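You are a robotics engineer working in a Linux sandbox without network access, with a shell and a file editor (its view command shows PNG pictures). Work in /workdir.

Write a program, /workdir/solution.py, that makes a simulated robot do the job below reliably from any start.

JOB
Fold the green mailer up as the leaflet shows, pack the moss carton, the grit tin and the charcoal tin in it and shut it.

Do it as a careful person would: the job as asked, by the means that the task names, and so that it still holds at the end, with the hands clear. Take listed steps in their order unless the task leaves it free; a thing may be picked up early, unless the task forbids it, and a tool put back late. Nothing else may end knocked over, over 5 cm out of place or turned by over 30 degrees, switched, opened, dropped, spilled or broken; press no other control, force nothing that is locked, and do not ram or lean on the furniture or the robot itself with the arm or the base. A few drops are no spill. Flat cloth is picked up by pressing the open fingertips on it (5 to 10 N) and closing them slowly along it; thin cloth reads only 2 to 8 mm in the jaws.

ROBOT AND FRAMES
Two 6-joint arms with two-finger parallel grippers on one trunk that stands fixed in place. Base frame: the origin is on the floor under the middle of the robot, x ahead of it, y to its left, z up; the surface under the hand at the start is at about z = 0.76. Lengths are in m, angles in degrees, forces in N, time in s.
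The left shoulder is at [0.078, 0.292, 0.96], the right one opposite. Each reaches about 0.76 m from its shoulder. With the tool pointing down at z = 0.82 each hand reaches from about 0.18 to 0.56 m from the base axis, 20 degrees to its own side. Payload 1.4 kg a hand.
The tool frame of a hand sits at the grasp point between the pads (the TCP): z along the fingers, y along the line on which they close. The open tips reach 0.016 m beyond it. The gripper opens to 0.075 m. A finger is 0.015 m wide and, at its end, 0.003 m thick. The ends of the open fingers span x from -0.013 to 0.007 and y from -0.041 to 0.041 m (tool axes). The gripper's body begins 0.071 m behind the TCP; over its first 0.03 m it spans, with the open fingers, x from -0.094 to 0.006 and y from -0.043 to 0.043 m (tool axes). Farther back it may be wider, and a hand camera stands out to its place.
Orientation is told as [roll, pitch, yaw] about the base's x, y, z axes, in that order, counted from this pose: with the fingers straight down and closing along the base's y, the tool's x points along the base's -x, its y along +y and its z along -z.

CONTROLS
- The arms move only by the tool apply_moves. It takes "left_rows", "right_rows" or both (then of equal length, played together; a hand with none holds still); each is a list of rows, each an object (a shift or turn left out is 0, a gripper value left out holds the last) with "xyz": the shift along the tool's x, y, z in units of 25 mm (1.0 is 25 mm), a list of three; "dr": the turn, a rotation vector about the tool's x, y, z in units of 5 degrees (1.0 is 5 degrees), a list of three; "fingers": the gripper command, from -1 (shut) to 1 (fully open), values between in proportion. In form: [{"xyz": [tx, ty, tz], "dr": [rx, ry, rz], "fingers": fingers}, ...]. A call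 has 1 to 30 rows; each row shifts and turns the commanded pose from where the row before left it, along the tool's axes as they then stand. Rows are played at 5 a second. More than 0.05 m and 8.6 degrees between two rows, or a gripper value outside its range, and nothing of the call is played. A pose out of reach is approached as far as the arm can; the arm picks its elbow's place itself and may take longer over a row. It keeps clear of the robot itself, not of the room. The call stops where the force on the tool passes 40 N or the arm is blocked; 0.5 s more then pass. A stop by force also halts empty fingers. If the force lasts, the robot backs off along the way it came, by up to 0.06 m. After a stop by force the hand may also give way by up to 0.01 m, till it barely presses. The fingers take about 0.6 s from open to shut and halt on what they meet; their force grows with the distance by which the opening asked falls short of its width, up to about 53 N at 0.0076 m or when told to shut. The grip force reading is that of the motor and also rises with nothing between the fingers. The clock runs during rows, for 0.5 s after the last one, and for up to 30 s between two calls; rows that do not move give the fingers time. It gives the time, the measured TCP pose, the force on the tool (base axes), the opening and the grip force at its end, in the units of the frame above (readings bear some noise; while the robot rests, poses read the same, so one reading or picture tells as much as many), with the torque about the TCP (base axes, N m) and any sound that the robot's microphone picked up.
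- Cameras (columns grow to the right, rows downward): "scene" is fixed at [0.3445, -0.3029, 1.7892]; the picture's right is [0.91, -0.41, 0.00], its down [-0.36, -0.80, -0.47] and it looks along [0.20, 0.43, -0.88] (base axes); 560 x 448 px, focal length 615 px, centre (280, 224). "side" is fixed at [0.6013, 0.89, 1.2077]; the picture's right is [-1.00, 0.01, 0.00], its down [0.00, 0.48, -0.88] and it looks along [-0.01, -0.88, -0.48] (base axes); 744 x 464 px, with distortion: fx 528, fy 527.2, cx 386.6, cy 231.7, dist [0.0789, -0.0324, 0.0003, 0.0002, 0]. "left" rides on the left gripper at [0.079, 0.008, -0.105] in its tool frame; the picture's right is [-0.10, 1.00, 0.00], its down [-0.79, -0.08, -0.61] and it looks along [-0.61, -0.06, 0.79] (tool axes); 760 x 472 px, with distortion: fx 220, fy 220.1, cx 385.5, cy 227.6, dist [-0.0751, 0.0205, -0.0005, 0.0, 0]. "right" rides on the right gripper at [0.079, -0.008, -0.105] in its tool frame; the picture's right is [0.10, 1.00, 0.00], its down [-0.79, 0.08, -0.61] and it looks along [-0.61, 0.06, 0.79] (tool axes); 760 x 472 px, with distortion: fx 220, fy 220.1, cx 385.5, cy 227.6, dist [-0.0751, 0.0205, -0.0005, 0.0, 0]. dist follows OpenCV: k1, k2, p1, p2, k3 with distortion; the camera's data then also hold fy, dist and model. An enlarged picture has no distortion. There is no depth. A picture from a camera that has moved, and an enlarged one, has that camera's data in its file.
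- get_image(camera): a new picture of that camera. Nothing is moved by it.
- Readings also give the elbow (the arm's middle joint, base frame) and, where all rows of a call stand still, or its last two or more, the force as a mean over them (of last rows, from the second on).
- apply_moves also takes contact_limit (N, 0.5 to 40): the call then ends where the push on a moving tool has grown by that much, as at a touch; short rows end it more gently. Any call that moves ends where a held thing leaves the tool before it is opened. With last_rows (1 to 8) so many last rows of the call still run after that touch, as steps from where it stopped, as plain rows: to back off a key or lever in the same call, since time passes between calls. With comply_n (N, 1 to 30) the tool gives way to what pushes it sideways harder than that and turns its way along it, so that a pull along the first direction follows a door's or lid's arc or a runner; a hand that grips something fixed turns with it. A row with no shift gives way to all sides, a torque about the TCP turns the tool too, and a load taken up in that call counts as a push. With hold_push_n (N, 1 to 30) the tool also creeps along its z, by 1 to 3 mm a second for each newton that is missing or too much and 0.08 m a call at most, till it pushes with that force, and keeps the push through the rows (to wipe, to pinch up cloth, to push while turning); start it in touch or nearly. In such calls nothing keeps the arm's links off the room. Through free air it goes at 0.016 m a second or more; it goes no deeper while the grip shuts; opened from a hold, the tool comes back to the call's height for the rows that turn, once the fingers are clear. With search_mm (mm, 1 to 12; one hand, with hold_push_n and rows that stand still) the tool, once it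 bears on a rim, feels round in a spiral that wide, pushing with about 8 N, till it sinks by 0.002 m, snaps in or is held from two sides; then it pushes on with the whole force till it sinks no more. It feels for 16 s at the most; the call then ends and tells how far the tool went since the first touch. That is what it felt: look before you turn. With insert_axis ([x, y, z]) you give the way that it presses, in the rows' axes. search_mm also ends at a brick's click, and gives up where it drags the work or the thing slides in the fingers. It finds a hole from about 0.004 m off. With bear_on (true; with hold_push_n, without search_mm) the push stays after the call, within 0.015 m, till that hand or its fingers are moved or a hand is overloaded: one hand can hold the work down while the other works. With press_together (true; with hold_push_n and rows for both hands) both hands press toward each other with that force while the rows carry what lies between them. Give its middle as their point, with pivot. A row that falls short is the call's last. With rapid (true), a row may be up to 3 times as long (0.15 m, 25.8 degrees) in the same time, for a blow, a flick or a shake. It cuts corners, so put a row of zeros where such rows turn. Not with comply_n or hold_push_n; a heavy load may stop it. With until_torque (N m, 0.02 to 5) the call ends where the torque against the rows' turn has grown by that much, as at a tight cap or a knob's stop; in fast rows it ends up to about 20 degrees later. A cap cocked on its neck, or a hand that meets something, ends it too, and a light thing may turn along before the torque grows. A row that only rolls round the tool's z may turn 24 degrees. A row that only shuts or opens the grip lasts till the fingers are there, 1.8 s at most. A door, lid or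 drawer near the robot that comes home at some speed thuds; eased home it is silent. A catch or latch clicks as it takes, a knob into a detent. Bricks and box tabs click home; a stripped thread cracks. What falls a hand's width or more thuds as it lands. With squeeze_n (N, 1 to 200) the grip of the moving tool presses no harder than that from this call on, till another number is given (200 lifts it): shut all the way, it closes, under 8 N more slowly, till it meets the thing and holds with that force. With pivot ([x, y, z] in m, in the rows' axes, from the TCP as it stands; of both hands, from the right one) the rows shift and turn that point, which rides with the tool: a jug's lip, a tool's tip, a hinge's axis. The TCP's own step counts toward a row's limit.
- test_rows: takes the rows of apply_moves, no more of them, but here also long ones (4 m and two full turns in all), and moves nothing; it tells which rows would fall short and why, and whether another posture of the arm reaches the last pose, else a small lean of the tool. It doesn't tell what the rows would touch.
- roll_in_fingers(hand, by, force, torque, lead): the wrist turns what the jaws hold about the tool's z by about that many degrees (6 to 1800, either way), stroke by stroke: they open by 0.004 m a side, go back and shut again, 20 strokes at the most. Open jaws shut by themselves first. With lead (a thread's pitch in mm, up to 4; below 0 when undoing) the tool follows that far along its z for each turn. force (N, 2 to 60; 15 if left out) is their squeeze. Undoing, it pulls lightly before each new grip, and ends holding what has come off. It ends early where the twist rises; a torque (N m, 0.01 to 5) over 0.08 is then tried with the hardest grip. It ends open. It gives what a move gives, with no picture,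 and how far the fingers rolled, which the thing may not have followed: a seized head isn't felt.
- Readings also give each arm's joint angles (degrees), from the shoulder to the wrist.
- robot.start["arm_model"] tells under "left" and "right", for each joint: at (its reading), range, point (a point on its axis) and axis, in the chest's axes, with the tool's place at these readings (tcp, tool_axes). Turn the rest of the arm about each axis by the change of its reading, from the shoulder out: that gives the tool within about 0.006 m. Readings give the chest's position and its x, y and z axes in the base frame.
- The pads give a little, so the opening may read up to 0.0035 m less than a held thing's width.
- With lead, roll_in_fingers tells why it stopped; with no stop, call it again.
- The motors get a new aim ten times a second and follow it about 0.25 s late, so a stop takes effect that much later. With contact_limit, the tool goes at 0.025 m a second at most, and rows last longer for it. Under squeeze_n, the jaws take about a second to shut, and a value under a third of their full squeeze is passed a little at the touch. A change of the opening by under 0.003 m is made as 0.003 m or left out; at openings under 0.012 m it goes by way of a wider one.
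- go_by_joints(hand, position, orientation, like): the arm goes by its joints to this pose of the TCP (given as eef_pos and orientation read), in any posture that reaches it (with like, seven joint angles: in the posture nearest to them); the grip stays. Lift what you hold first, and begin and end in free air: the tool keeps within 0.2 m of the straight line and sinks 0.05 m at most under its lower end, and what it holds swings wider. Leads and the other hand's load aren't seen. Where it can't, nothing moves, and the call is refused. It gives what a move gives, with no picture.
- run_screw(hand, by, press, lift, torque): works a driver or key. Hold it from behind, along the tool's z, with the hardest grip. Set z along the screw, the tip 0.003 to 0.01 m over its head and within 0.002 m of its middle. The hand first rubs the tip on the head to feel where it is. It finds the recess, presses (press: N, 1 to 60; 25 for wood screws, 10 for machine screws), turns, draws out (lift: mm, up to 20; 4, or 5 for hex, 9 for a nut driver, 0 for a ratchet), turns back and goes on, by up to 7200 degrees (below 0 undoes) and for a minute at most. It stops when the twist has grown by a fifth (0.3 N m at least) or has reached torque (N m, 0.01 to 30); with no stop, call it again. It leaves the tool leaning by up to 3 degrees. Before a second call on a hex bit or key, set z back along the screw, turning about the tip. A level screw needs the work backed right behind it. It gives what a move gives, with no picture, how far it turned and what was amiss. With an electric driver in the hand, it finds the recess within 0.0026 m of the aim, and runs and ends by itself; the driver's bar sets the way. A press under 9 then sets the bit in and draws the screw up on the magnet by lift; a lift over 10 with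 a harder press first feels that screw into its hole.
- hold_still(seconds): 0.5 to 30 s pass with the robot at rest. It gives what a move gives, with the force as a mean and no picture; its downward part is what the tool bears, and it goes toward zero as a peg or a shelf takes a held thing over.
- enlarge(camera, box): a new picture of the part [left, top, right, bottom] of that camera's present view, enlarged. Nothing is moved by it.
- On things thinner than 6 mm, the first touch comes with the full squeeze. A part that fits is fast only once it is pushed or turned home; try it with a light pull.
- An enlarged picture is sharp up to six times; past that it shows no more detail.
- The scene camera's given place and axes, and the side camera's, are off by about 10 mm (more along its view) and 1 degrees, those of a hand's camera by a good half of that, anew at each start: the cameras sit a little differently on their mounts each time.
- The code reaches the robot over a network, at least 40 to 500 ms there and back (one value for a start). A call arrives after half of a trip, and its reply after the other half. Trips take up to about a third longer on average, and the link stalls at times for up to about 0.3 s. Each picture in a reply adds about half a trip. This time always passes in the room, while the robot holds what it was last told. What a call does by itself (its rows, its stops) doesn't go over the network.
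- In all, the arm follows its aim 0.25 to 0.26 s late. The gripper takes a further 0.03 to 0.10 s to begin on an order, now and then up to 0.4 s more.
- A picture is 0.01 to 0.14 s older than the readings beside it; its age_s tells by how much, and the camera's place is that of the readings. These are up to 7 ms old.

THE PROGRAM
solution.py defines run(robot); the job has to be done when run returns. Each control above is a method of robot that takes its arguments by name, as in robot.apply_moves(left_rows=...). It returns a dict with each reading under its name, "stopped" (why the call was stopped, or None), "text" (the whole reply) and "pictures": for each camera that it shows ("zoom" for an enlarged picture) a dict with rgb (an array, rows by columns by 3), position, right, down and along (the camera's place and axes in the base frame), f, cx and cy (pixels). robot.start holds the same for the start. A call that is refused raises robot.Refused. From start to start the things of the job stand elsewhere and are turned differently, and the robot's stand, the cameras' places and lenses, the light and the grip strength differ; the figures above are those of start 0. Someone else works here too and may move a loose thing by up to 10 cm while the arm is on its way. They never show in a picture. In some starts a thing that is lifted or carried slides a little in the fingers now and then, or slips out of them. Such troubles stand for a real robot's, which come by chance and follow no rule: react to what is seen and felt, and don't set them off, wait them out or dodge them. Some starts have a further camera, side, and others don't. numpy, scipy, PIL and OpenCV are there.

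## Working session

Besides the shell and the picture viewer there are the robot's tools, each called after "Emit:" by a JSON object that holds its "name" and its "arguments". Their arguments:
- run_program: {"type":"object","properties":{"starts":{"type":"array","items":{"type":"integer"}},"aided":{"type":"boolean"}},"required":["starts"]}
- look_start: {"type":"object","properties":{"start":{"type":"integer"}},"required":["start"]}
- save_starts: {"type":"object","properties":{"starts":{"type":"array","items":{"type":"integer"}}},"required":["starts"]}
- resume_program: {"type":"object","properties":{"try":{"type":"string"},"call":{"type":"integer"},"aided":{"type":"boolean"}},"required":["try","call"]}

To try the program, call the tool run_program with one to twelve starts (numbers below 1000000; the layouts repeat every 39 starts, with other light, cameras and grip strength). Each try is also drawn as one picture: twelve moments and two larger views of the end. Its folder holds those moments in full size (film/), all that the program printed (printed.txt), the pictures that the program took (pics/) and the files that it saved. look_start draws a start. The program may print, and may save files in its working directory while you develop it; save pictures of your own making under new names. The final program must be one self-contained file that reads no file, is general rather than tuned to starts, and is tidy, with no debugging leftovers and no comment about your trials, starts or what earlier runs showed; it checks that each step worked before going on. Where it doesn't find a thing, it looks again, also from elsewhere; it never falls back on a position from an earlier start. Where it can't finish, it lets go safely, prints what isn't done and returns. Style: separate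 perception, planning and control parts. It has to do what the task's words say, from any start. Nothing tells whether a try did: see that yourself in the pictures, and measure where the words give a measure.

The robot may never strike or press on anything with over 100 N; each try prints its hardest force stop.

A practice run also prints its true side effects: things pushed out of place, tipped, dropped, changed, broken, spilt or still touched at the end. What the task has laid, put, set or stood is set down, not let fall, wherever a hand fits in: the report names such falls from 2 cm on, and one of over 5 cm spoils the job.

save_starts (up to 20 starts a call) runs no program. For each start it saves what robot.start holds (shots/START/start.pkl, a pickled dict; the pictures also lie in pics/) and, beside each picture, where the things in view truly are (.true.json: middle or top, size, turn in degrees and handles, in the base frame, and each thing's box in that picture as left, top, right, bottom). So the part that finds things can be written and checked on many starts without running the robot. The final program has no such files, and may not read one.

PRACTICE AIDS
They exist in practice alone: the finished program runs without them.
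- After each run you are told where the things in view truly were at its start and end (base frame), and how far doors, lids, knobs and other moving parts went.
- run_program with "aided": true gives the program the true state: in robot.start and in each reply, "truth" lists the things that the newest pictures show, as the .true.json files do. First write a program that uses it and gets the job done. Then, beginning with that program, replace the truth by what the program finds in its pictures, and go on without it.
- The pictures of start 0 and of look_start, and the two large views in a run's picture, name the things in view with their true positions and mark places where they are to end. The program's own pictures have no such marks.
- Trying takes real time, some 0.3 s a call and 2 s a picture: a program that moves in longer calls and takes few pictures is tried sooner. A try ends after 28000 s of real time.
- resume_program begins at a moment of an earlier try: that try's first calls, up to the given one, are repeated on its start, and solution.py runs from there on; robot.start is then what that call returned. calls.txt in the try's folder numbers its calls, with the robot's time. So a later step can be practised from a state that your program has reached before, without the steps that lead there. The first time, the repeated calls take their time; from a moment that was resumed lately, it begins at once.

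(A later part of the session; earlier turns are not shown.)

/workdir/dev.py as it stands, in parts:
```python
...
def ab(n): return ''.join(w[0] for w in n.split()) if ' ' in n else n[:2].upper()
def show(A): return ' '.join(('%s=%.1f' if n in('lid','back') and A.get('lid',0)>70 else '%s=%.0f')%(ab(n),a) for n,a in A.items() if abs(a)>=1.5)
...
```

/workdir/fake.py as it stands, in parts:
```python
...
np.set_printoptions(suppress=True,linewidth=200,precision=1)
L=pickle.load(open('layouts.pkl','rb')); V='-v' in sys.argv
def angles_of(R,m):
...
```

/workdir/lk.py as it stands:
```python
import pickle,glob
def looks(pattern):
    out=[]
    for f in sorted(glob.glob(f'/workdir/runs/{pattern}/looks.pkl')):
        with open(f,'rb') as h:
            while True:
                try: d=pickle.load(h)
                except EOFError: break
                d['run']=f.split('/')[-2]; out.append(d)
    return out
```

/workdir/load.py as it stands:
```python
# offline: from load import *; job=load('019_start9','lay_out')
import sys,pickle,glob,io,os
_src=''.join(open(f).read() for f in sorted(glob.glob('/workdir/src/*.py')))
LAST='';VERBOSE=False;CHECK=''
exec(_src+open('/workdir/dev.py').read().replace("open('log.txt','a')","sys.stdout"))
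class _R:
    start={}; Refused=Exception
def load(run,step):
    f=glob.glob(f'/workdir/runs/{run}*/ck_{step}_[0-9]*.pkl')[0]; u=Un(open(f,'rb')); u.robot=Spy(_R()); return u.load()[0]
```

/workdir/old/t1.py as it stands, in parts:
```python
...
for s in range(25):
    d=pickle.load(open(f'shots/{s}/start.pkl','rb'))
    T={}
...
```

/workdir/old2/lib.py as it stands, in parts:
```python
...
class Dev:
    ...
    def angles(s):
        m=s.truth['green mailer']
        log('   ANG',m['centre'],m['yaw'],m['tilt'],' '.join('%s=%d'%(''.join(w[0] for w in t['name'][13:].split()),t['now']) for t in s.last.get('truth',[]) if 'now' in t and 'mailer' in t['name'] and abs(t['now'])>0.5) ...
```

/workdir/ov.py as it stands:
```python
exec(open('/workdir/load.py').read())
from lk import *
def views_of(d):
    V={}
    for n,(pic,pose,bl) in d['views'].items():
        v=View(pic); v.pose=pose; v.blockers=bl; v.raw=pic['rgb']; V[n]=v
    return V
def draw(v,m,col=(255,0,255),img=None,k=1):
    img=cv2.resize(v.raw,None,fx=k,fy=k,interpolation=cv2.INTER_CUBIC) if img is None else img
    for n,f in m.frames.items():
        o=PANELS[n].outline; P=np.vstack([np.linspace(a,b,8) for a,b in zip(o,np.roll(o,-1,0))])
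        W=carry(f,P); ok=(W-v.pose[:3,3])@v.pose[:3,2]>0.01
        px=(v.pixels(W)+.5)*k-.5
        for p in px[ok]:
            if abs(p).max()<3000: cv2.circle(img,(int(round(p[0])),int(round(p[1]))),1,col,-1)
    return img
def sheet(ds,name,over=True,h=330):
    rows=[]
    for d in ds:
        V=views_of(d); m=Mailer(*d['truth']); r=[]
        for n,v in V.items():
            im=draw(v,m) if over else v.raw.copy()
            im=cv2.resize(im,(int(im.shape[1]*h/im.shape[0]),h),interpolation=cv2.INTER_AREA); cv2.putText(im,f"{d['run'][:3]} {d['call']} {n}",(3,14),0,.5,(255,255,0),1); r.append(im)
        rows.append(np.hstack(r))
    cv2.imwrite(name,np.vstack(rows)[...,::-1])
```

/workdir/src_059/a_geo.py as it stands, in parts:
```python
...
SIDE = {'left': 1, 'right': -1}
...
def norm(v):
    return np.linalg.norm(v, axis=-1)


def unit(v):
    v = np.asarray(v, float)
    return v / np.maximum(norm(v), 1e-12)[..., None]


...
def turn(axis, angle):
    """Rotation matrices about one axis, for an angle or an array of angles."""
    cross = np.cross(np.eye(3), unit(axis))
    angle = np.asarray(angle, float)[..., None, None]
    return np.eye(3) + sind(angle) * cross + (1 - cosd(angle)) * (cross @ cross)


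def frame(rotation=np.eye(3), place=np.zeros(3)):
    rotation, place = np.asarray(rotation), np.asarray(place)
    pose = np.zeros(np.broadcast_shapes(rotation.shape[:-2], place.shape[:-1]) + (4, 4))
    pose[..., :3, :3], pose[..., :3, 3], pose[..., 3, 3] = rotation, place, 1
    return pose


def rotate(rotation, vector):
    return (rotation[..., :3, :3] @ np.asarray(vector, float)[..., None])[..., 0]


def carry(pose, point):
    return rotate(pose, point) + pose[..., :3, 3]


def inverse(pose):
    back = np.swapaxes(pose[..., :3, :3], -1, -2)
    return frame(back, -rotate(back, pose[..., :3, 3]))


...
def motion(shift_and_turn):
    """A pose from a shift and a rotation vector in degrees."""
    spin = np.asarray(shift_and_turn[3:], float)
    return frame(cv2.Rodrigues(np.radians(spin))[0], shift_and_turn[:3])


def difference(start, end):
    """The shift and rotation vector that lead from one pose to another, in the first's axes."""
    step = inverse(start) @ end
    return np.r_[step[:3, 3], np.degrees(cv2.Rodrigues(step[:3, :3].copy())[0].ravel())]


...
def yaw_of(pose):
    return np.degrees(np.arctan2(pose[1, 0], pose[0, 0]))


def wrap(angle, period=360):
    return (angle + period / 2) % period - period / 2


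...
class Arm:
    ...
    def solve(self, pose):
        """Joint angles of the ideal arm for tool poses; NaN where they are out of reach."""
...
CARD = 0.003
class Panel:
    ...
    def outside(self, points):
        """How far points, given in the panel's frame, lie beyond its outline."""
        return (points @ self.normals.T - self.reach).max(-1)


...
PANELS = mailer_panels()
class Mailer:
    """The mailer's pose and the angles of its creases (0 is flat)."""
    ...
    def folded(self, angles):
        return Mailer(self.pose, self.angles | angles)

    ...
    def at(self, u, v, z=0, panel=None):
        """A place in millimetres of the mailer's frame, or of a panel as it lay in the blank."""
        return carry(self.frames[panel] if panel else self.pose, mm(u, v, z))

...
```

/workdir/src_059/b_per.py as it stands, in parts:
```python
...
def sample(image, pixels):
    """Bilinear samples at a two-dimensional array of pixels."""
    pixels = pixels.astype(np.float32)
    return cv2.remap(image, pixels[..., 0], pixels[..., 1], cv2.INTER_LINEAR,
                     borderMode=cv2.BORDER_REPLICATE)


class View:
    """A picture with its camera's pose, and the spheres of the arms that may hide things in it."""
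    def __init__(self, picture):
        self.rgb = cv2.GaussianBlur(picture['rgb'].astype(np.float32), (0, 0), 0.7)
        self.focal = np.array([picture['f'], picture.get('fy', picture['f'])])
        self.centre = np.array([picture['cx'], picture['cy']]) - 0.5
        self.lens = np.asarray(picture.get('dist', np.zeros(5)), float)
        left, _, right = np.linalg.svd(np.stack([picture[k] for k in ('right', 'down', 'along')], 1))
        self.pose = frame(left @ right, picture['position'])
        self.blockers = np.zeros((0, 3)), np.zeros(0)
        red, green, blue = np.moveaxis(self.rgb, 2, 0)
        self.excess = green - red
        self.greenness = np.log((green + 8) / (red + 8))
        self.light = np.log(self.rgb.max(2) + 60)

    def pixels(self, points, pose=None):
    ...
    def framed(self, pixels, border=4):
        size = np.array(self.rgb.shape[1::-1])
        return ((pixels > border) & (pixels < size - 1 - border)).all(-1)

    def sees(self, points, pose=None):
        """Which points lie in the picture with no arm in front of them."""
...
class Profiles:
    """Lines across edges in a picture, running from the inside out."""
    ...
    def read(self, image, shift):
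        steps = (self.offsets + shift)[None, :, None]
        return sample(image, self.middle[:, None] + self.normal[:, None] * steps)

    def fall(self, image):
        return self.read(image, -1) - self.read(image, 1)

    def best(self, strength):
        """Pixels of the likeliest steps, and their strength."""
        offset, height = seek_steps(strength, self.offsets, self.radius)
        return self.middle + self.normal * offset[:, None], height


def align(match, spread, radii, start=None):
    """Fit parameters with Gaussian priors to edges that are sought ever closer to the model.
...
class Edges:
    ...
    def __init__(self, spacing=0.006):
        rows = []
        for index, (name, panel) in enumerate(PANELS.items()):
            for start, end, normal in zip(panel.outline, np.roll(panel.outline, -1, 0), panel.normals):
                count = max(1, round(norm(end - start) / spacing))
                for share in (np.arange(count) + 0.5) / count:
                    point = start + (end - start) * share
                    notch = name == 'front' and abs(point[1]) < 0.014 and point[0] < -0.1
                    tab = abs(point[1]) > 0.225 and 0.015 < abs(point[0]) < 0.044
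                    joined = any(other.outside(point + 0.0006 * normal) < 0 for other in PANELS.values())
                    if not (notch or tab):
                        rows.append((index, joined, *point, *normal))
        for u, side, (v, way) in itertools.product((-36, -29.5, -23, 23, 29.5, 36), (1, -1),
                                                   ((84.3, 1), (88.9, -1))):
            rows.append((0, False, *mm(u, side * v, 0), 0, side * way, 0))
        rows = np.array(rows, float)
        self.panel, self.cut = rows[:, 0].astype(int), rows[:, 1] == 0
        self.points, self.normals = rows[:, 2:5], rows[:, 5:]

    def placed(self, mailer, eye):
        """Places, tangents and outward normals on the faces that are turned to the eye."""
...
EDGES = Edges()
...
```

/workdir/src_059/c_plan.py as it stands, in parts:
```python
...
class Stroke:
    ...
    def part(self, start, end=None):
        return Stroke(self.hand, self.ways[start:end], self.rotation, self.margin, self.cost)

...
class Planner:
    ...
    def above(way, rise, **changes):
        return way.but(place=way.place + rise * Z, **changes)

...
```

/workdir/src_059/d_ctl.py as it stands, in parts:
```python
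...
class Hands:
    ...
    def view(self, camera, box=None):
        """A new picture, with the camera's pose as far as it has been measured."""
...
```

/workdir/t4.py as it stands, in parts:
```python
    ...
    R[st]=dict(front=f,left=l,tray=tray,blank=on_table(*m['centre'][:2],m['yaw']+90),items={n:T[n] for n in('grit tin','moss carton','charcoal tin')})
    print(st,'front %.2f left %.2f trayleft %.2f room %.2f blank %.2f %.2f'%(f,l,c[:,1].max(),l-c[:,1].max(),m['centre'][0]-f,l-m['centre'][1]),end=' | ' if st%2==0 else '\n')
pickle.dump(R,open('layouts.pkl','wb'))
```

View /workdir/a.png

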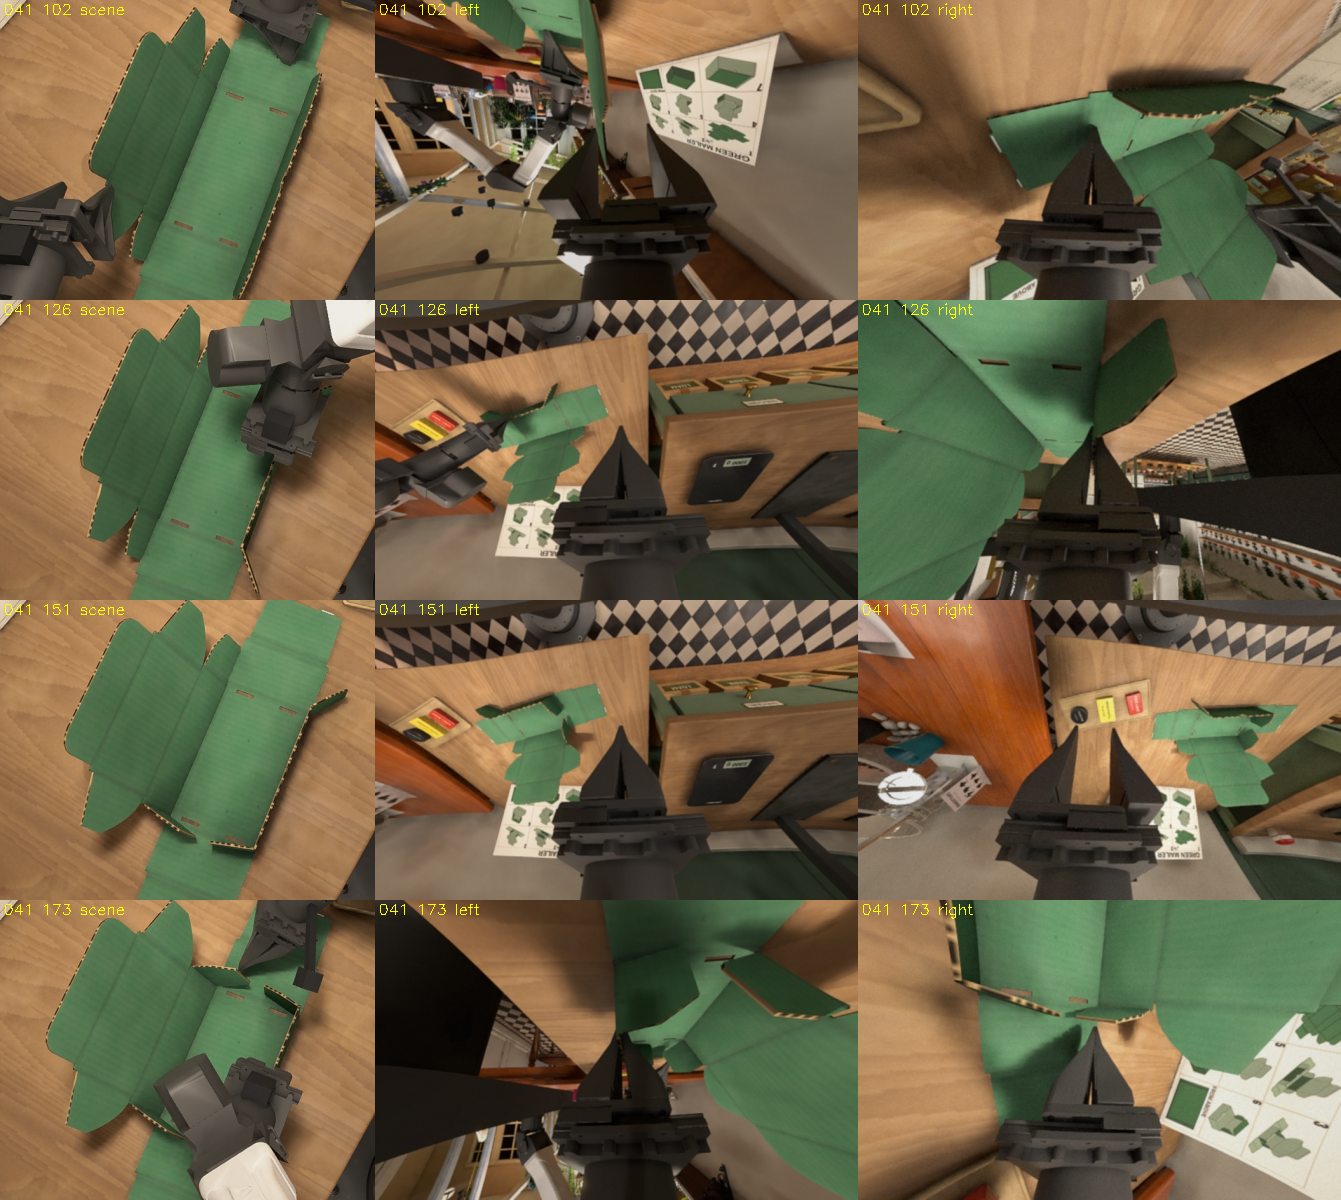

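```bash
cd /workdir && cat > src/b_per2.py <<'E'


class Slabs:
    """The panels as solids between planes, for casting rays at the mailer."""

    def __init__(self):
        count = 2 + max(len(panel.outline) for panel in PANELS.values())
        rows = []
        for panel in PANELS.values():
            middles = (panel.outline + np.roll(panel.outline, -1, 0)) / 2 + 0.0006 * panel.normals
            cut = np.min([other.outside(middles) for other in PANELS.values()], 0) > 0
            planes = np.r_[[[*Z, CARD / 2, 0], [*-Z, CARD / 2, 0]], np.c_[panel.normals, panel.reach, cut]]
            rows.append(planes[np.arange(count) % len(planes)])
        rows = np.stack(rows, 1)
        self.normals, self.reach, self.cut = rows[..., :3], rows[..., 3], rows[..., 4] > 0

    def cast(self, mailer, eye, targets):
        """For rays to targets: the share of the way to the first panel, that panel, and if it shows green."""
        frames = np.array(list(mailer.frames.values()))
        normals = rotate(frames, self.normals)
        gaps = (self.reach + (normals * (frames[:, :3, 3] - eye)).sum(-1)).astype(np.float32)
        rates = normals.astype(np.float32) @ (targets - eye).astype(np.float32).T + 1e-12
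        shares = gaps[..., None] / rates
        entries = np.where(rates < 0, shares, -1)
        entry, leave = entries.max(0), np.where(rates > 0, shares, np.inf).min(0)
        entry[(entry > leave) | (entry < 0)] = np.inf
        panel, rays = entry.argmin(0), np.arange(len(targets))
        share = entry[panel, rays]
        return share, panel, np.isfinite(share) & ~self.cut[entries[:, panel, rays].argmax(0), panel]


SLABS = Slabs()


class Borders:
    """The places in a picture at which a model of the mailer has green card next to something else."""

    def __init__(self, view, pose, mailer, radius, among=slice(None)):
        eye = pose[:3, 3]
        index = np.arange(len(EDGES.points))[among]
        far = index[EDGES.cut[index] & ~EDGES.slot[index]]
        far, index = np.arange(len(index) + len(far)) >= len(index), np.r_[index, far]
        frames = np.array(list(mailer.frames.values()))[EDGES.panel[index]]
        facing = np.sign(((eye - frames[:, :3, 3]) * frames[:, :3, 2]).sum(1))
        local = EDGES.points[index] + np.where(far, -facing, facing)[:, None] * Z * CARD / 2
        points = carry(frames, local)
        seen = view.sees(points, pose) & (unit(points - eye) @ pose[:3, 2] > 0.4)
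        index, far, frames, local, points = (part[seen] for part in (index, far, frames, local, points))
        tangents = rotate(frames, np.cross(Z, EDGES.normals[index]))
        across = np.cross(points - eye, tangents)
        slant = norm(across) / norm(points - eye)
        across *= np.where((across * rotate(frames, EDGES.normals[index])).sum(1) < 0, -1, 1)[:, None]
        across *= 1.6 / view.focal[0] / np.maximum(slant, 0.3)[:, None]
        share, panel, green = (part.reshape(3, -1) for part in SLABS.cast(
            mailer, eye, np.r_[points, points - across, points + across]))
        green[2] &= ~(EDGES.slot[index] & (panel[2] == 0))
        own = np.where(green[1], panel[1], panel[2]) == EDGES.panel[index]
        keep = (share[0] > 1 - 0.002 / norm(points - eye)) & (green[1] != green[2]) & ~(far & own) & (slant > 0.3)
        outward = unit(across) * np.where(green[1], 1, -1)[:, None]
        self.panel, self.local = EDGES.panel[index][keep], local[keep]
        self.normal = self.pixels = np.zeros((0, 2))
        self.found = np.zeros(0, bool)
        if keep.any():
            profiles = Profiles(view, pose, points[keep], tangents[keep], outward[keep], radius)
            inside = profiles.read(view.greenness, -2)
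            fits = (inside > 0.2) & (profiles.read(view.greenness, 1.3) < 0.7 * inside)
            self.pixels, strength = profiles.best(np.minimum(profiles.fall(view.excess), 25) * fits
                                                  + 0.05 * profiles.fall(view.excess) * fits)
            self.normal, self.found = profiles.normal, (strength > 6) & view.framed(self.pixels)

    def misses(self, view, pose, mailer):
        """By how many pixels a state of the mailer misses the borders that were found."""
        frames = np.array(list(mailer.frames.values()))[self.panel]
        return ((view.pixels(carry(frames, self.local), pose) - self.pixels) * self.normal).sum(1)[self.found]
E
python3 - <<'E'
s=open('/workdir/src/b_per.py').read()
s=s.replace("""        self.points, self.normals = rows[:, 2:5], rows[:, 5:]
""","""        self.points, self.normals = rows[:, 2:5], rows[:, 5:]
        self.slot = np.arange(len(rows)) >= len(rows) - 24
""")
open('/workdir/src/b_per.py','w').write(s)
E
cat >> ov.py <<'E'
def dborders(v,m,pose=None,k=1,radius=4):
    pose=v.pose if pose is None else pose
    img=cv2.resize(v.raw,None,fx=k,fy=k,interpolation=cv2.INTER_CUBIC); b=Borders(v,pose,m,radius)
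    px=v.pixels(carry(np.array(list(m.frames.values()))[b.panel],b.local),pose)
    for p,f,q in zip(px,b.found,b.pixels):
        cv2.circle(img,tuple(np.round((p+.5)*k-.5).astype(int).tolist()),1,(255,255,0) if f else (255,0,0),-1)
    return img,b
def bsheet(ds,name,h=400,ms=None):
    rows=[]
    for i,d in enumerate(ds):
        V=views_of(d); m=Mailer(*d['truth']) if ms is None else ms[i]; r=[]
        for n,v in V.items():
            im,b=dborders(v,m); e=b.misses(v,v.pose,m)
            im=cv2.resize(im,(int(im.shape[1]*h/im.shape[0]),h),interpolation=cv2.INTER_AREA); cv2.putText(im,f"{d['run'][:3]} {d['call']} {n} {b.found.sum()}/{len(b.found)} {np.median(abs(e)) if len(e) else 0:.1f}",(3,14),0,.5,(255,255,255),1); r.append(im)
        rows.append(np.hstack(r))
    cv2.imwrite(name,np.vstack(rows)[...,::-1])
E
export OMP_NUM_THREADS=1; python3 - <<'E'
exec(open('/workdir/ov.py').read())
L=looks('041*'); M=looks('054*')
import time; t=time.time()
bsheet([L[11],M[2],M[6]],'a.png',380); print(time.time()-t)
V=views_of(L[11]); m=Mailer(*L[11]['truth']); t=time.time()
for i in range(10): Borders(V['scene'],V['scene'].pose,m,6)
print((time.time()-t)/10,len(EDGES.points))
E
```

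```text
0.2504234313964844
0.004318594932556152 965
```

View /workdir/a.png

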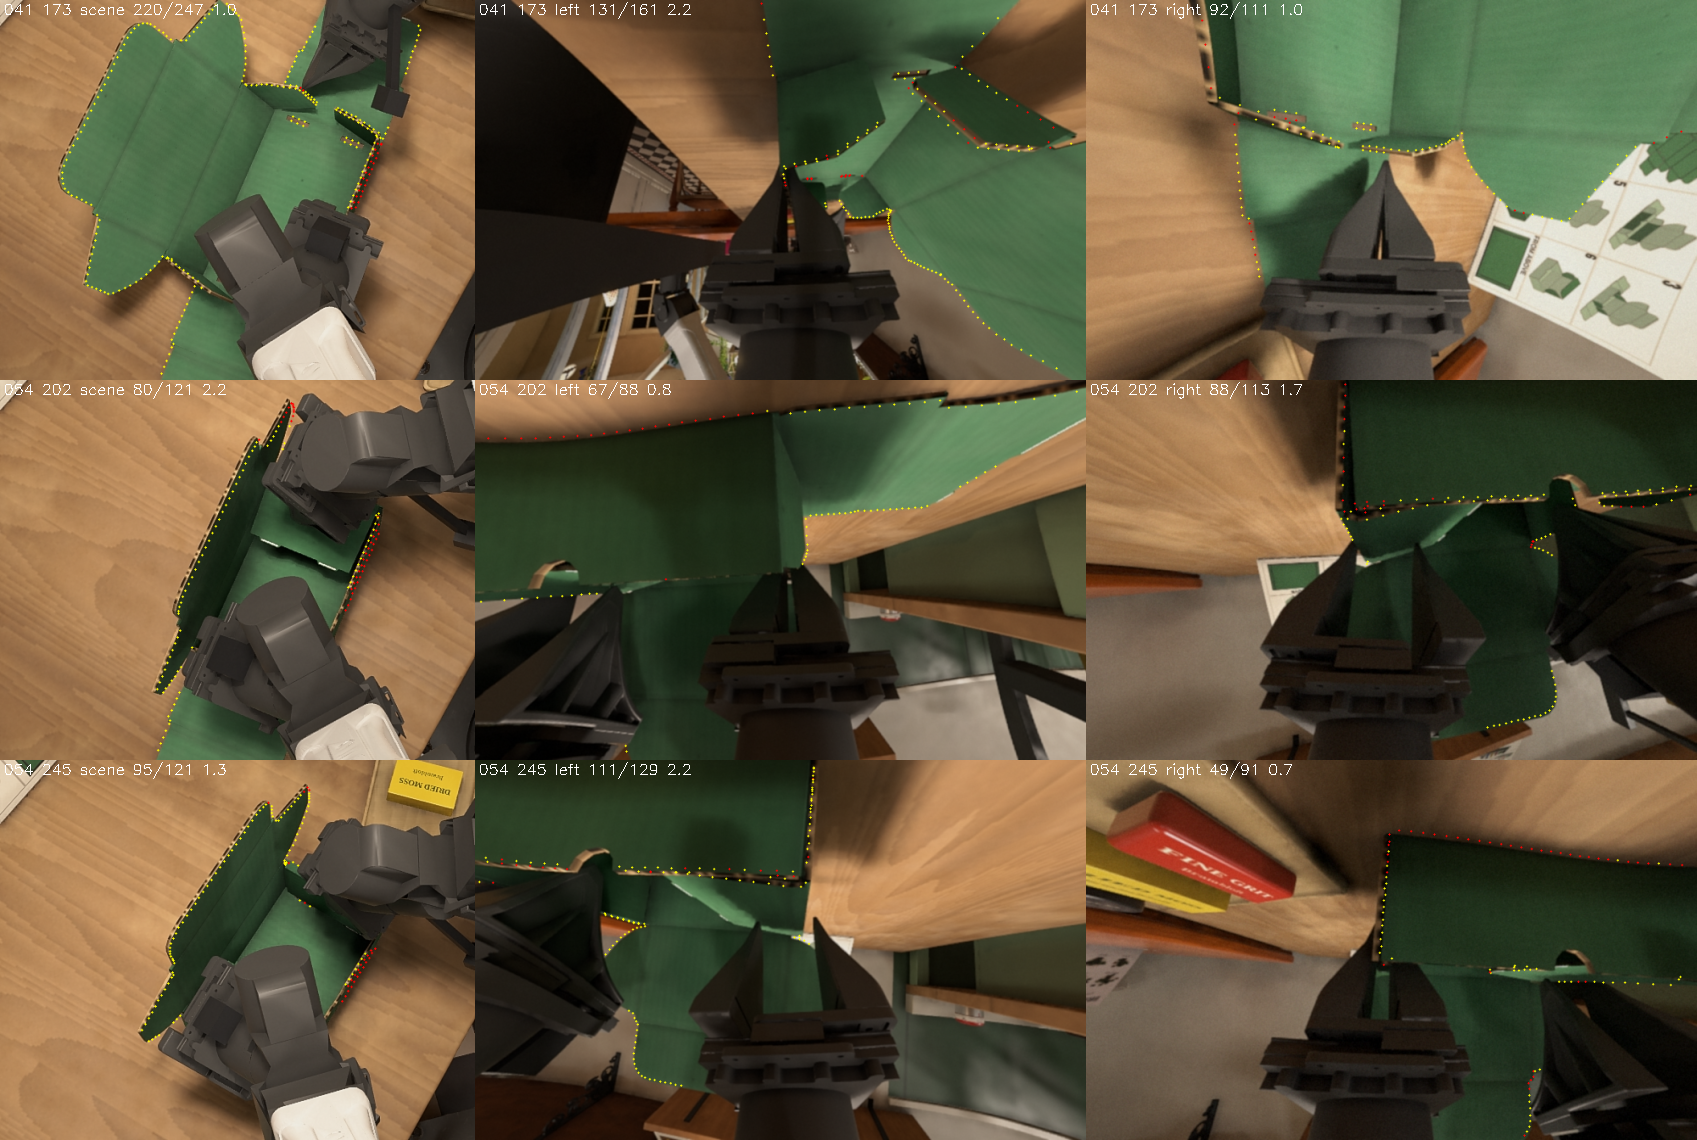

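```bash
cd /workdir && python3 - <<'E'
s=open('src/b_per2.py').read()
a=s.index("            inside = profiles.read(view.greenness, -2)"); b=s.index("    def misses(self")
s=s[:a]+'''            inside = profiles.read(view.greenness, -2)
            fits = (inside > 0.2) & (profiles.read(view.greenness, 1.3) < 0.75 * inside)
            contrast = profiles.fall(view.excess) / np.exp(profiles.read(view.light, 0).mean(1, keepdims=True))
            self.pixels, strength = profiles.best(np.sqrt(np.maximum(contrast, 0)) * fits)
            self.normal, self.found = profiles.normal, (strength > 0.2) & view.framed(self.pixels)

'''+s[b:]
s+='''
    def support(self, view, pose, mailer, tolerance):
        """How many of the borders are where the model has them."""
        return np.exp(-(self.misses(view, pose, mailer) / tolerance) ** 2 / 2).sum()


def family(name):
    """A panel and all that hang on it."""
    return [name, *(member for child, panel in PANELS.items() if panel.parent == name for member in family(child))]


class Sighting:
    """A state of the mailer, fitted to pictures, and how well it agrees with them."""

    def __init__(self, views, mailer):
        self.views, self.mailer, self.poses = views, mailer, [view.pose for view in views]
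        self.doubt, self.score, self.agreement = {}, 0., 0.

    def evidence(self, mailer, radius, among=slice(None)):
        """The numbers of borders that the pictures bear out, and of those that they should show."""
        borders = [(Borders(view, pose, mailer, radius, among), view, pose) for view, pose in zip(self.views, self.poses)]
        return np.sum([(part.support(view, pose, mailer, radius / 2), len(part.found)) for part, view, pose in borders], 0)

    def scan(self, name, low, high):
        """Try a crease at all angles in a range and keep the best."""
        among = np.flatnonzero(np.isin(EDGES.panel, [list(PANELS).index(member) for member in family(name)]))
        among = among[::1 + len(among) // 110]
        expected = self.mailer.angles[name]
        self.mailer = max((self.mailer.folded({name: angle}) for angle in [expected, *np.arange(low, high + 1, 6)]),
                          key=lambda state: self.evidence(state, 7, among) @ [1, -0.3]
                          - min(abs(state.angles[name] - expected) / 8, 3))

    def refine(self, spreads, place, radii):
        """Fit the pose, the creases and the hand cameras' small errors."""
        start, names = self.mailer, list(spreads)
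        spread = np.r_[place, place, 250 * place, list(spreads.values()), np.ravel([view.doubt for view in self.views])]

        def state(x):
            mailer = Mailer(start.pose @ frame(turn(Z, x[2]), [x[0], x[1], 0]), start.angles | {
                name: start.angles[name] + change for name, change in zip(names, x[3:])})
            return mailer, [view.pose @ motion(error) for view, error in zip(self.views, x[3 + len(names):].reshape(-1, 6))]

        def match(x, radius):
            mailer, poses = state(x)
            borders = [Borders(view, pose, mailer, radius) for view, pose in zip(self.views, poses)]

            def distances(y):
                mailer, poses = state(y)
                return np.concatenate([part.misses(*seen, mailer) for part, *seen in zip(borders, self.views, poses)])

            return distances

        x, information, _ = align(match, spread, radii)
        self.mailer, self.poses = state(x)
        self.doubt = dict(zip(names, np.sqrt(np.diag(np.linalg.inv(information)))[3:]))
        borne_out, shown = self.evidence(self.mailer, 3)
        self.score, self.agreement = borne_out - 0.3 * shown, borne_out / max(shown, 60)
'''
open('src/b_per2.py','w').write(s)
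s=open('src/b_per.py').read()
s=s.replace("        self.blockers = np.zeros((0, 3)), np.zeros(0)\n","        self.blockers = np.zeros((0, 3)), np.zeros(0)\n        self.doubt = np.r_[[0.0003] * 3, [0.02] * 3]\n")
open('src/b_per.py','w').write(s)
s=open('ov.py').read()
s=s.replace("v.raw=pic['rgb']; V[n]=v","v.raw=pic['rgb']; V[n]=v; v.doubt=v.doubt if n=='scene' else np.r_[[.002]*3,[.5]*3]")
open('ov.py','w').write(s)
E
cat > t2.py <<'E'
exec(open('/workdir/ov.py').read())
import time
rng=np.random.default_rng(1)
L=looks('041*')[:14]+looks('054*')+looks('058*')
for d in L:
    V=views_of(d); T=Mailer(*d['truth'])
    act=[n for n in T.angles if abs(T.angles[n])>3 or n in('front','back','lid')]
    done=[n for n in act for h in SIDE if n.startswith(h) and 'wing' not in n and 86<T.angles[h+' inner']<94 and T.angles[h+' top']>85]
    sp={n:(6 if n not in('back','lid') else 4) for n in act if n not in done}
    m=Mailer(T.pose@frame(turn(Z,rng.normal(0,1.5)),[*rng.normal(0,.004,2),0]),T.angles|{n:T.angles[n]+rng.normal(0,sp[n]*.7) for n in sp})
    t=time.time(); s=Sighting(list(V.values()),m); s.refine(sp,.008,(16,12,8,6,4,3))
    e=difference(T.pose,s.mailer.pose)
    print(d['run'][:3],d['call'],'%.1fs ag %.2f sc %.0f'%(time.time()-t,s.agreement,s.score),e[:2]*1000,'%.1f'%e[5],' '.join('%s%+.0f'%(ab(n),s.mailer.angles[n]-T.angles[n])+('?' if ab(n) in d['missing'] else '') for n in sp if abs(s.mailer.angles[n]-T.angles[n])>2))
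E
export OMP_NUM_THREADS=1; python3 t2.py
```

```text
041 84 0.2s ag 0.79 sc 194 [0.6 0.3] 0.6 
041 93 0.2s ag 0.76 sc 180 [0.2 0.5] 0.4 
041 102 0.2s ag 0.78 sc 319 [0.3 0.2] -0.0 
041 111 0.2s ag 0.85 sc 345 [0.8 0.2] -0.2 
041 118 0.3s ag 0.82 sc 468 [0.3 0.3] -0.2 
041 126 0.2s ag 0.81 sc 314 [ 0. -0.] -0.0 
041 133 0.2s ag 0.78 sc 218 [0.2 0.2] -0.1 
041 141 0.2s ag 0.84 sc 257 [0.3 0.3] -0.1 
041 151 0.3s ag 0.82 sc 470 [-0.6  0.5] 0.3 
041 159 0.2s ag 0.84 sc 372 [-0.3 -0. ] 0.2 
041 166 0.2s ag 0.80 sc 264 [-0.1 -0. ] 0.2 
041 173 0.2s ag 0.85 sc 285 [-0.1  0.1] 0.3 
041 202 0.3s ag 0.80 sc 351 [-0.2  0.2] 0.2 
041 210 0.2s ag 0.72 sc 258 [0.5 0.2] 0.8 
054 186 0.3s ag 0.79 sc 325 [-0.1  0.2] 0.1 
054 194 0.3s ag 0.85 sc 282 [ 0.1 -0. ] 0.3 rfe-2 ri+2
054 202 0.2s ag 0.68 sc 122 [-0.4  0.2] 0.5 rfe+4 rbe-2
054 222 0.2s ag 0.75 sc 260 [ 0.1 -0.7] 0.6 
054 230 0.2s ag 0.73 sc 242 [ 1.4 -0.1] 0.6 
054 240 0.2s ag 0.69 sc 235 [1.4 0.1] 0.3 lbe+7?
054 245 0.2s ag 0.79 sc 175 [1.3 0. ] 0.3 lfe-3 lt+4 li-4
054 280 0.2s ag 0.76 sc 278 [ 1.5 -1. ] -0.0 
054 292 0.2s ag 0.78 sc 274 [ 1.8 -1.1] -0.0 
054 302 0.2s ag 0.67 sc 189 [ 2.  -1.1] -0.0 FR-7
054 312 0.2s ag 0.81 sc 275 [ 1.5 -0.9] 0.1 
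054 321 0.2s ag 0.80 sc 267 [ 1.6 -0.4] 0.1 
054 332 0.2s ag 0.83 sc 230 [1.7 0. ] 0.1 
054 342 0.2s ag 0.84 sc 236 [ 2.  -0.2] 0.5 
058 349 0.2s ag 0.81 sc 341 [ 2.3 -0.1] 0.5 
058 360 0.2s ag 0.79 sc 212 [ 0.7 -0.1] 0.3 
058 376 0.2s ag 0.82 sc 194 [ 0.3 -0.4] 0.3 FR-8 LI+3?
058 387 0.2s ag 0.79 sc 185 [ 1.1 -0.1] 0.3 
058 398 0.2s ag 0.77 sc 303 [ 2.  -0.7] 0.2 
058 416 0.2s ag 0.78 sc 186 [1.5 0.2] 0.2 
058 426 0.2s ag 0.78 sc 253 [ 1.8 -1. ] 0.3 LI-2
058 451 0.2s ag 0.71 sc 203 [ 1.6 -0.5] 0.0 lw+3
```

```bash
cd /workdir && cat >> src/b_per2.py <<'E'


def relocated(view, mailer, shrink=4, border=36):
    """The mailer, shifted and turned to where its outline covers most green in a picture."""
    green = cv2.resize(np.where(view.greenness > 0.2, 1, -1).astype(np.float32), None,
                       fx=1 / shrink, fy=1 / shrink, interpolation=cv2.INTER_AREA)
    centres, radii = view.blockers
    sizes = radii * view.focal[0] / norm(centres - view.pose[:3, 3])
    for pixel, size in zip(np.round(view.pixels(centres) / shrink).astype(int).tolist(), sizes / shrink):
        cv2.circle(green, pixel, int(size + 1), 0, -1)
    padded = np.pad(green, border)

    def placed(yaw):
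        turned = mailer.moved(mailer.pose @ frame(turn(Z, yaw)))
        shape = np.zeros_like(green)
        for name, pose in turned.frames.items():
            corners = (view.pixels(carry(pose, PANELS[name].outline)) + 0.5) / shrink - 0.5
            cv2.fillConvexPoly(shape, np.round(corners * 16).astype(np.int32), 1, shift=4)
        scores = cv2.matchTemplate(padded, shape, cv2.TM_CCORR) - 0.5 * norm(np.moveaxis(
            np.indices((2 * border + 1,) * 2) - border, 0, 2)) - 0.3 * abs(yaw)
        middle = turned.at(20, 0, 50)
        slopes = (view.pixels(middle + 0.01 * np.array([X, Y])) - view.pixels(middle)) / 0.01
        offset = np.array(np.unravel_index(scores.argmax(), scores.shape))[::-1] - border
        return scores.max(), turned.moved(frame(place=[*np.linalg.solve(slopes.T, offset * shrink), 0]) @ turned.pose)

    for yaws in (range(-30, 31, 6), range(-9, 10, 3), (-2, 0, 2)):
        mailer = max(map(placed, yaws), key=lambda result: result[0])[1]
    return mailer


def sight_mailer(views, expected, spreads, ranges):
    """The likeliest state of the mailer; the first view is from above.

    spreads tell how far creases may be from their expected angles; some may be anywhere in ranges.
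    """
    def fitted(start):
        sighting = Sighting(views, start)
        for name, (low, high) in ranges.items():
            sighting.scan(name, low, high)
        sighting.refine(spreads, 0.008, (16, 12, 8, 6, 4, 3))
        return sighting

    best = fitted(expected)
    for start in (best.mailer, expected):
        moved = relocated(views[0], start)
        if norm(moved.at(0, 80) - best.mailer.at(0, 80)) + norm(moved.at(0, -80) - best.mailer.at(0, -80)) > 0.014:
            best = max(best, fitted(moved), key=lambda sighting: sighting.score)
        if best.agreement > 0.7:
            break
    if ranges and norm(best.mailer.pose[:3, 3] - expected.pose[:3, 3]) > 0.004:
        best = max(best, fitted(best.mailer), key=lambda sighting: sighting.score)
    return best
E
cat > t2.py <<'E'
exec(open('/workdir/ov.py').read())
import time
rng=np.random.default_rng(int(sys.argv[2]) if len(sys.argv)>2 else 1); mode=sys.argv[1]
L=looks('039*')[:6]+looks('041*')[:14]+looks('054*')+looks('058*')+looks('056*')[-1:]+looks('059*')[-1:]+looks('024_start9')
RG={'front':(0,110),'back':(0,100),'lid':(-10,92),'tuck':(0,110)}
for h in SIDE: RG|={h+' front ear':(-50,100),h+' back ear':(-20,100),h+' outer':(0,90),h+' wing':(0,110)}
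bad=0;tt=0
for d in L:
    V=views_of(d); T=Mailer(*d['truth'])
    act=[n for n in T.angles if abs(T.angles[n])>3 or n in('front','back','lid')]
    done=[n for n in act for h in SIDE if n.startswith(h) and 'wing' not in n and 86<T.angles[h+' inner']<94 and T.angles[h+' top']>85]
    sp={n:(6 if n not in('back','lid') else 4) for n in act if n not in done}
    A={n:T.angles[n]+rng.normal(0,sp[n]*.5) for n in sp}; rg={}; sh=rng.normal(0,.004,2); yw=rng.normal(0,1.5)
    if 'a' in mode:
        n=rng.choice([n for n in sp if n in RG and not(done and n in('front','back'))]); rg={n:RG[n]}; A[n]=rng.uniform(*RG[n])
    if 's' in mode: sh=unit(rng.normal(0,1,2))*rng.uniform(.02,.1); yw=rng.normal(0,8)
    m=Mailer(T.pose@frame(turn(Z,yw),[*sh,0]),T.angles|A)
    t=time.time(); s=sight_mailer(list(V.values()),m,sp,rg); t=time.time()-t; tt+=t
    e=difference(T.pose,s.mailer.pose); E={n:s.mailer.angles[n]-T.angles[n] for n in sp}
    if norm(e[:2])>.0032 or abs(e[5])>1.2 or max(abs(v) for n,v in E.items() if ab(n) not in d['missing'] or n=='front')>6 or s.agreement<.65:
      bad+=1; print(d['run'][:3],d['call'],'%.1fs ag %.2f sc %.0f'%(t,s.agreement,s.score),e[:2]*1000,'%.1f'%e[5],list(map(ab,rg)),' '.join('%s%+.0f(%.1f)'%(ab(n),E[n],s.doubt[n])+('?' if ab(n) in d['missing'] else '') for n in sp if abs(E[n])>3))
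print(mode,bad,len(L),'%.2fs'%(tt/len(L)))
E
export OMP_NUM_THREADS=1; (python3 t2.py a > o1.txt & python3 t2.py s > o2.txt; wait; python3 t2.py as > o3.txt & python3 t2.py n > o4.txt; wait); cat o[1-4].txt
```

```text
054 194 0.4s ag 0.85 sc 282 [ 0.1 -0.2] 0.3 ['rbe'] rfe+6(3.6) ri-4(3.0)
054 342 0.6s ag 0.76 sc 176 [ 3.6 -0.2] 0.5 ['LI'] FR-8(0.6)
058 451 0.4s ag 0.72 sc 206 [ 2.8 -0.4] 0.1 ['lw'] lw+20(6.0)
059 462 0.8s ag 0.81 sc 287 [ 1.7 -0.2] 0.5 ['TU'] lw-3(6.0)? rw-7(6.0)
a 4 52 0.53s
039 131 0.3s ag 0.72 sc 327 [-0.2 -0.2] 0.4 [] FR-6(0.3) lfe+6(0.9) rfe+4(0.6)
054 280 0.6s ag 0.70 sc 212 [ 3.1 -1.1] -0.1 [] FR-8(0.7)
054 292 0.3s ag 0.55 sc 140 [ 8.9 -1. ] -0.0 [] BA+5(0.5) LI-4(0.7)
054 312 0.5s ag 0.70 sc 201 [ 1.9 -0.9] 0.0 [] FR-7(0.5)
058 398 0.4s ag 0.70 sc 245 [ 9.3 -0.8] 0.4 [] FR+11(0.7)
058 416 0.5s ag 0.72 sc 168 [1.6 0.2] 0.2 [] FR+17(0.8)
058 451 0.6s ag 0.71 sc 200 [ 2.9 -0.4] 0.0 [] lw-6(6.0)
059 462 0.6s ag 0.84 sc 315 [ 2.2 -0.2] 0.5 [] TU-3(1.0) lw+5(6.0)? rw+7(6.0)
s 8 52 0.47s
039 125 1.3s ag 0.39 sc 57 [-0.1 -7.2] 0.4 ['BA'] BA+41(1.8) lfe+4(0.7) lw-11(1.8)?
041 111 1.2s ag 0.08 sc -119 [13.  71.9] 16.7 ['BA'] FR-9(1.9) BA+20(2.0) LI-4(2.5)?
041 141 0.9s ag 0.70 sc 202 [0.2 0.3] -0.1 ['rfe'] lbe+16(0.5)
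041 151 0.7s ag 0.79 sc 451 [-0.6  0.5] 0.3 ['lbe'] lfe+15(1.3)
041 159 0.9s ag 0.78 sc 327 [-0.4 -0.1] 0.2 ['lfe'] FR-22(0.8) lfe-75(2.1) rfe+10(1.0)
041 166 0.6s ag 0.78 sc 252 [-0.4 -0. ] 0.3 ['lfe'] lfe-77(0.6)
054 245 0.8s ag 0.80 sc 180 [0.9 0.2] 0.3 ['lbe'] lbe+10(6.0)
058 360 0.8s ag 0.80 sc 207 [ 1.2 -0.1] 0.3 ['LI'] FR+14(0.4)
058 398 0.7s ag 0.70 sc 245 [ 9.2 -0.7] 0.4 ['TU'] FR+11(0.7)
058 426 0.6s ag 0.65 sc 190 [10.  -1.1] 0.1 ['rw'] FR+13(0.6) BA+5(0.7) LI-3(1.1)
058 451 0.6s ag 0.71 sc 200 [ 1.6 -0.3] 0.2 ['TU'] TU+7(1.2) lw-4(6.0)
059 462 0.6s ag 0.81 sc 257 [ 1.6 -0.2] 0.5 ['rw'] rw-14(2.9)
as 12 52 0.82s
054 194 0.3s ag 0.76 sc 240 [-0.3  0.4] 0.2 [] lbe-13(0.3)
n 1 52 0.29s
```

```bash
cd /workdir && python3 - <<'E'
s=open('src/b_per2.py').read()
a=s.index("    def fitted(start):"); b=s.index("    best = fitted(expected)")
s=s[:a]+'''    def fitted(start):
        sighting = Sighting(views, start)
        for large, radii in ((True, (16, 11, 7)), (False, (8, 6, 4, 3))):
            for name in ranges:
                if (name in LARGE) == large:
                    sighting.scan(name, *ranges[name])
            sighting.refine({name: spread for name, spread in spreads.items() if name in LARGE or not large},
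                            0.008 if large else 0.004, radii)
        return sighting

'''+s[b:]
s=s.replace("def sight_mailer(","LARGE = ('back', 'lid', 'tuck')\n\n\ndef sight_mailer(")
a=s.index("    for start in (best.mailer, expected):")
s=s[:a]+'''    for start in (best.mailer, expected):
        moved = relocated(views[0], start)
        if norm(moved.at(0, 80) - best.mailer.at(0, 80)) + norm(moved.at(0, -80) - best.mailer.at(0, -80)) > 0.01:
            best = max(best, fitted(expected.moved(moved.pose)), key=lambda sighting: sighting.score)
        if best.agreement > 0.7:
            break
    if norm(best.mailer.pose[:3, 3] - expected.pose[:3, 3]) > 0.005:
        best = max(best, fitted(expected.moved(best.mailer.pose)), key=lambda sighting: sighting.score)
    return best
'''
open('src/b_per2.py','w').write(s)
s=open('t2.py').read()
s=s.replace("    A={n:T","    if done: sp|={'front':2,'back':2}\n    A={n:T")
open('t2.py','w').write(s)
E
export OMP_NUM_THREADS=1; (python3 t2.py a 2 > o1.txt & python3 t2.py s 2 > o2.txt; wait; python3 t2.py as 2 > o3.txt & python3 t2.py n 2 > o4.txt; wait); cat o[1-4].txt
```

```text
054 245 0.7s ag 0.65 sc 138 [ 1.1 -0. ] 0.3 ['lfe'] lt-5(3.8) li-4(4.3)
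058 426 0.7s ag 0.75 sc 250 [ 1.9 -1. ] 0.3 ['lw'] lw-47(0.9)
058 451 0.9s ag 0.69 sc 191 [ 6.  -0.3] -0.1 ['TU'] BA+5(0.5) TU-7(0.6) rw+3(6.0)
a 3 52 0.55s
041 84 0.7s ag 0.75 sc 173 [0.6 0.3] 0.6 [] FR-8(4.5)
058 451 0.6s ag 0.71 sc 201 [ 1.7 -0.4] 0.1 [] rw-7(6.0)
s 2 52 0.74s
041 111 1.0s ag 0.04 sc -103 [-55.5  -2.3] 6.0 ['BA'] FR-4(3.4) BA+20(2.1) LI-5(2.9)?
041 126 1.0s ag 0.80 sc 304 [-0. -0.] -0.0 ['lfe'] lfe+131(1.6)
041 166 1.3s ag 0.17 sc -58 [ 0.7 23.4] 0.1 ['BA'] BA+31(1.5) lbe-6(4.6)
054 194 1.0s ag 0.85 sc 284 [ 0.2 -0.2] 0.3 ['lfe'] rfe+7(3.6)
054 245 0.6s ag 0.72 sc 139 [2.2 0.9] 0.3 ['LI'] lbe-6(6.0) lo-8(1.4) lt+7(2.9)
058 451 1.2s ag 0.69 sc 201 [ 2.6 -0.1] 0.1 ['lw'] lw-51(1.3)
056 449 1.2s ag 0.84 sc 268 [ 3.  -0.2] 0.5 ['rw'] rw-74(3.9)
as 7 52 0.98s
n 0 52 0.46s
```

```bash
cd /workdir && sed -i 's|- min(abs(state.angles\[name\] - expected) / 8, 3))|- min(abs(state.angles[name] - expected) / 5, 6))|' src/b_per2.py && python3 - <<'E'
exec(open('/workdir/ov.py').read())
L=pickle.load(open('layouts.pkl','rb')); T=[]
for s in range(25):
    st=pickle.load(open(f'shots/{s}/start.pkl','rb')); v=View(st['pictures']['scene']); v.rgb=st['pictures']['scene']['rgb'].astype(np.float32)
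    P=L[s]['tray']; xs,ys=np.arange(-.17,.17,.0011),np.arange(-.1,.1,.0011)
    g=carry(P,np.stack([*np.meshgrid(xs,ys),np.full((len(ys),len(xs)),.02)],-1)); im=sample(v.rgb,v.pixels(g)).astype(np.uint8)[::-1].copy()
    cv2.putText(im,str(s),(3,14),0,.5,(0,255,255),1); T.append(im)
cv2.imwrite('a.png',np.vstack([np.hstack(T[i:i+5]) for i in range(0,25,5)])[...,::-1])
for s in range(25): print(s,np.round(L[s]['tray'][:2,3]*1000),round(yaw_of(L[s]['tray'])),[ (np.round(carry(inverse(L[s]['tray']),[*c[:2],.72])[:2]*1000).astype(int).tolist(),round(wrap(y-yaw_of(L[s]['tray']),180))) for c,y in L[s]['goods'].values()],'%.2f %.2f'%(L[s]['front'],L[s]['left']),np.round(L[s]['blank'][:2,3]*1000),round(yaw_of(L[s]['blank'])))
E
```

```text
0 [596. -98.] -5 [([0, 0], 88), ([-82, 0], -84), ([82, 0], -85)] 0.36 0.66 [494. 217.] 0
1 [ 368. -284.] 7 [([0, 1], 87), ([-82, 0], -85), ([82, 0], -86)] 0.18 0.44 [292.  37.] -30
2 [ 473. -288.] -145 [([0, 0], 87), ([-82, 0], -85), ([82, 0], -86)] 0.28 0.49 [394.  64.] -24
3 [ 452. -216.] 56 [([0, 0], 87), ([-82, 0], -85), ([82, 0], -86)] 0.25 0.54 [342. 125.] -19
4 [ 441. -302.] 22 [([0, 0], 87), ([-82, 0], -85), ([82, 0], -86)] 0.26 0.43 [412.  52.] 29
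5 [ 400. -132.] -150 [([0, 0], 87), ([-82, 0], -85), ([82, 0], -86)] 0.21 0.58 [353. 237.] 26
6 [ 357. -161.] -101 [([0, 0], 87), ([-82, 0], -85), ([82, 0], -86)] 0.17 0.56 [337. 257.] 27
7 [ 467. -270.] -138 [([0, 0], 87), ([-82, 0], -85), ([82, 0], -86)] 0.26 0.46 [433. 141.] 61
8 [ 444. -324.] -149 [([0, 0], 87), ([-82, 0], -85), ([82, 0], -86)] 0.28 0.44 [397.  34.] -21
9 [ 462. -236.] -20 [([0, 0], 87), ([-82, 0], -85), ([82, 0], -86)] 0.32 0.49 [448. 122.] -1
10 [ 504. -292.] 95 [([0, 0], 86), ([-82, 0], -86), ([82, 0], -87)] 0.27 0.47 [445. 153.] -9
11 [ 433. -202.] -120 [([0, 0], 87), ([-82, 0], -85), ([82, 0], -86)] 0.21 0.55 [362. 157.] -12
12 [ 412. -196.] -163 [([0, 0], 87), ([-82, 0], -85), ([82, 0], -86)] 0.28 0.57 [431. 264.] 14
13 [ 382. -118.] -28 [([-1, 0], 87), ([-82, 0], -85), ([82, 0], -86)] 0.20 0.64 [357. 225.] -18
14 [ 386. -309.] 154 [([0, 0], 87), ([-82, 0], -85), ([82, 0], -86)] 0.24 0.43 [325.  75.] -13
15 [314. -78.] 163 [([0, 1], 87), ([-82, 0], -85), ([82, 0], -86)] 0.18 0.65 [300. 289.] -6
16 [ 434. -121.] -173 [([0, 0], 87), ([-82, 0], -85), ([82, 0], -86)] 0.28 0.59 [423. 254.] 34
17 [ 462. -181.] 85 [([0, 0], 87), ([-82, 0], -85), ([82, 0], -86)] 0.26 0.58 [419. 242.] 20
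18 [ 444. -322.] 94 [([0, 1], 87), ([-82, 0], -85), ([82, 0], -86)] 0.24 0.45 [334.  58.] -6
19 [ 398. -288.] -169 [([0, -1], 87), ([-82, 0], -85), ([82, 0], -86)] 0.23 0.47 [347.   3.] 31
20 [ 340. -272.] -81 [([0, 0], 87), ([-82, 0], -85), ([82, 0], -86)] 0.21 0.46 [402. 104.] 3
21 [ 316. -240.] 7 [([0, -1], 87), ([-82, 0], -85), ([82, 0], -86)] 0.17 0.55 [362. 154.] 15
22 [ 384. -323.] -72 [([0, 0], 87), ([-82, 0], -85), ([82, 0], -86)] 0.22 0.43 [377.  72.] -4
23 [ 434. -103.] 161 [([0, 0], 87), ([-82, 0], -85), ([82, 0], -86)] 0.26 0.60 [455. 198.] 30
24 [ 484. -191.] -110 [([0, 0], 87), ([-82, 0], -85), ([82, 0], -86)] 0.26 0.57 [472. 187.] -9
```

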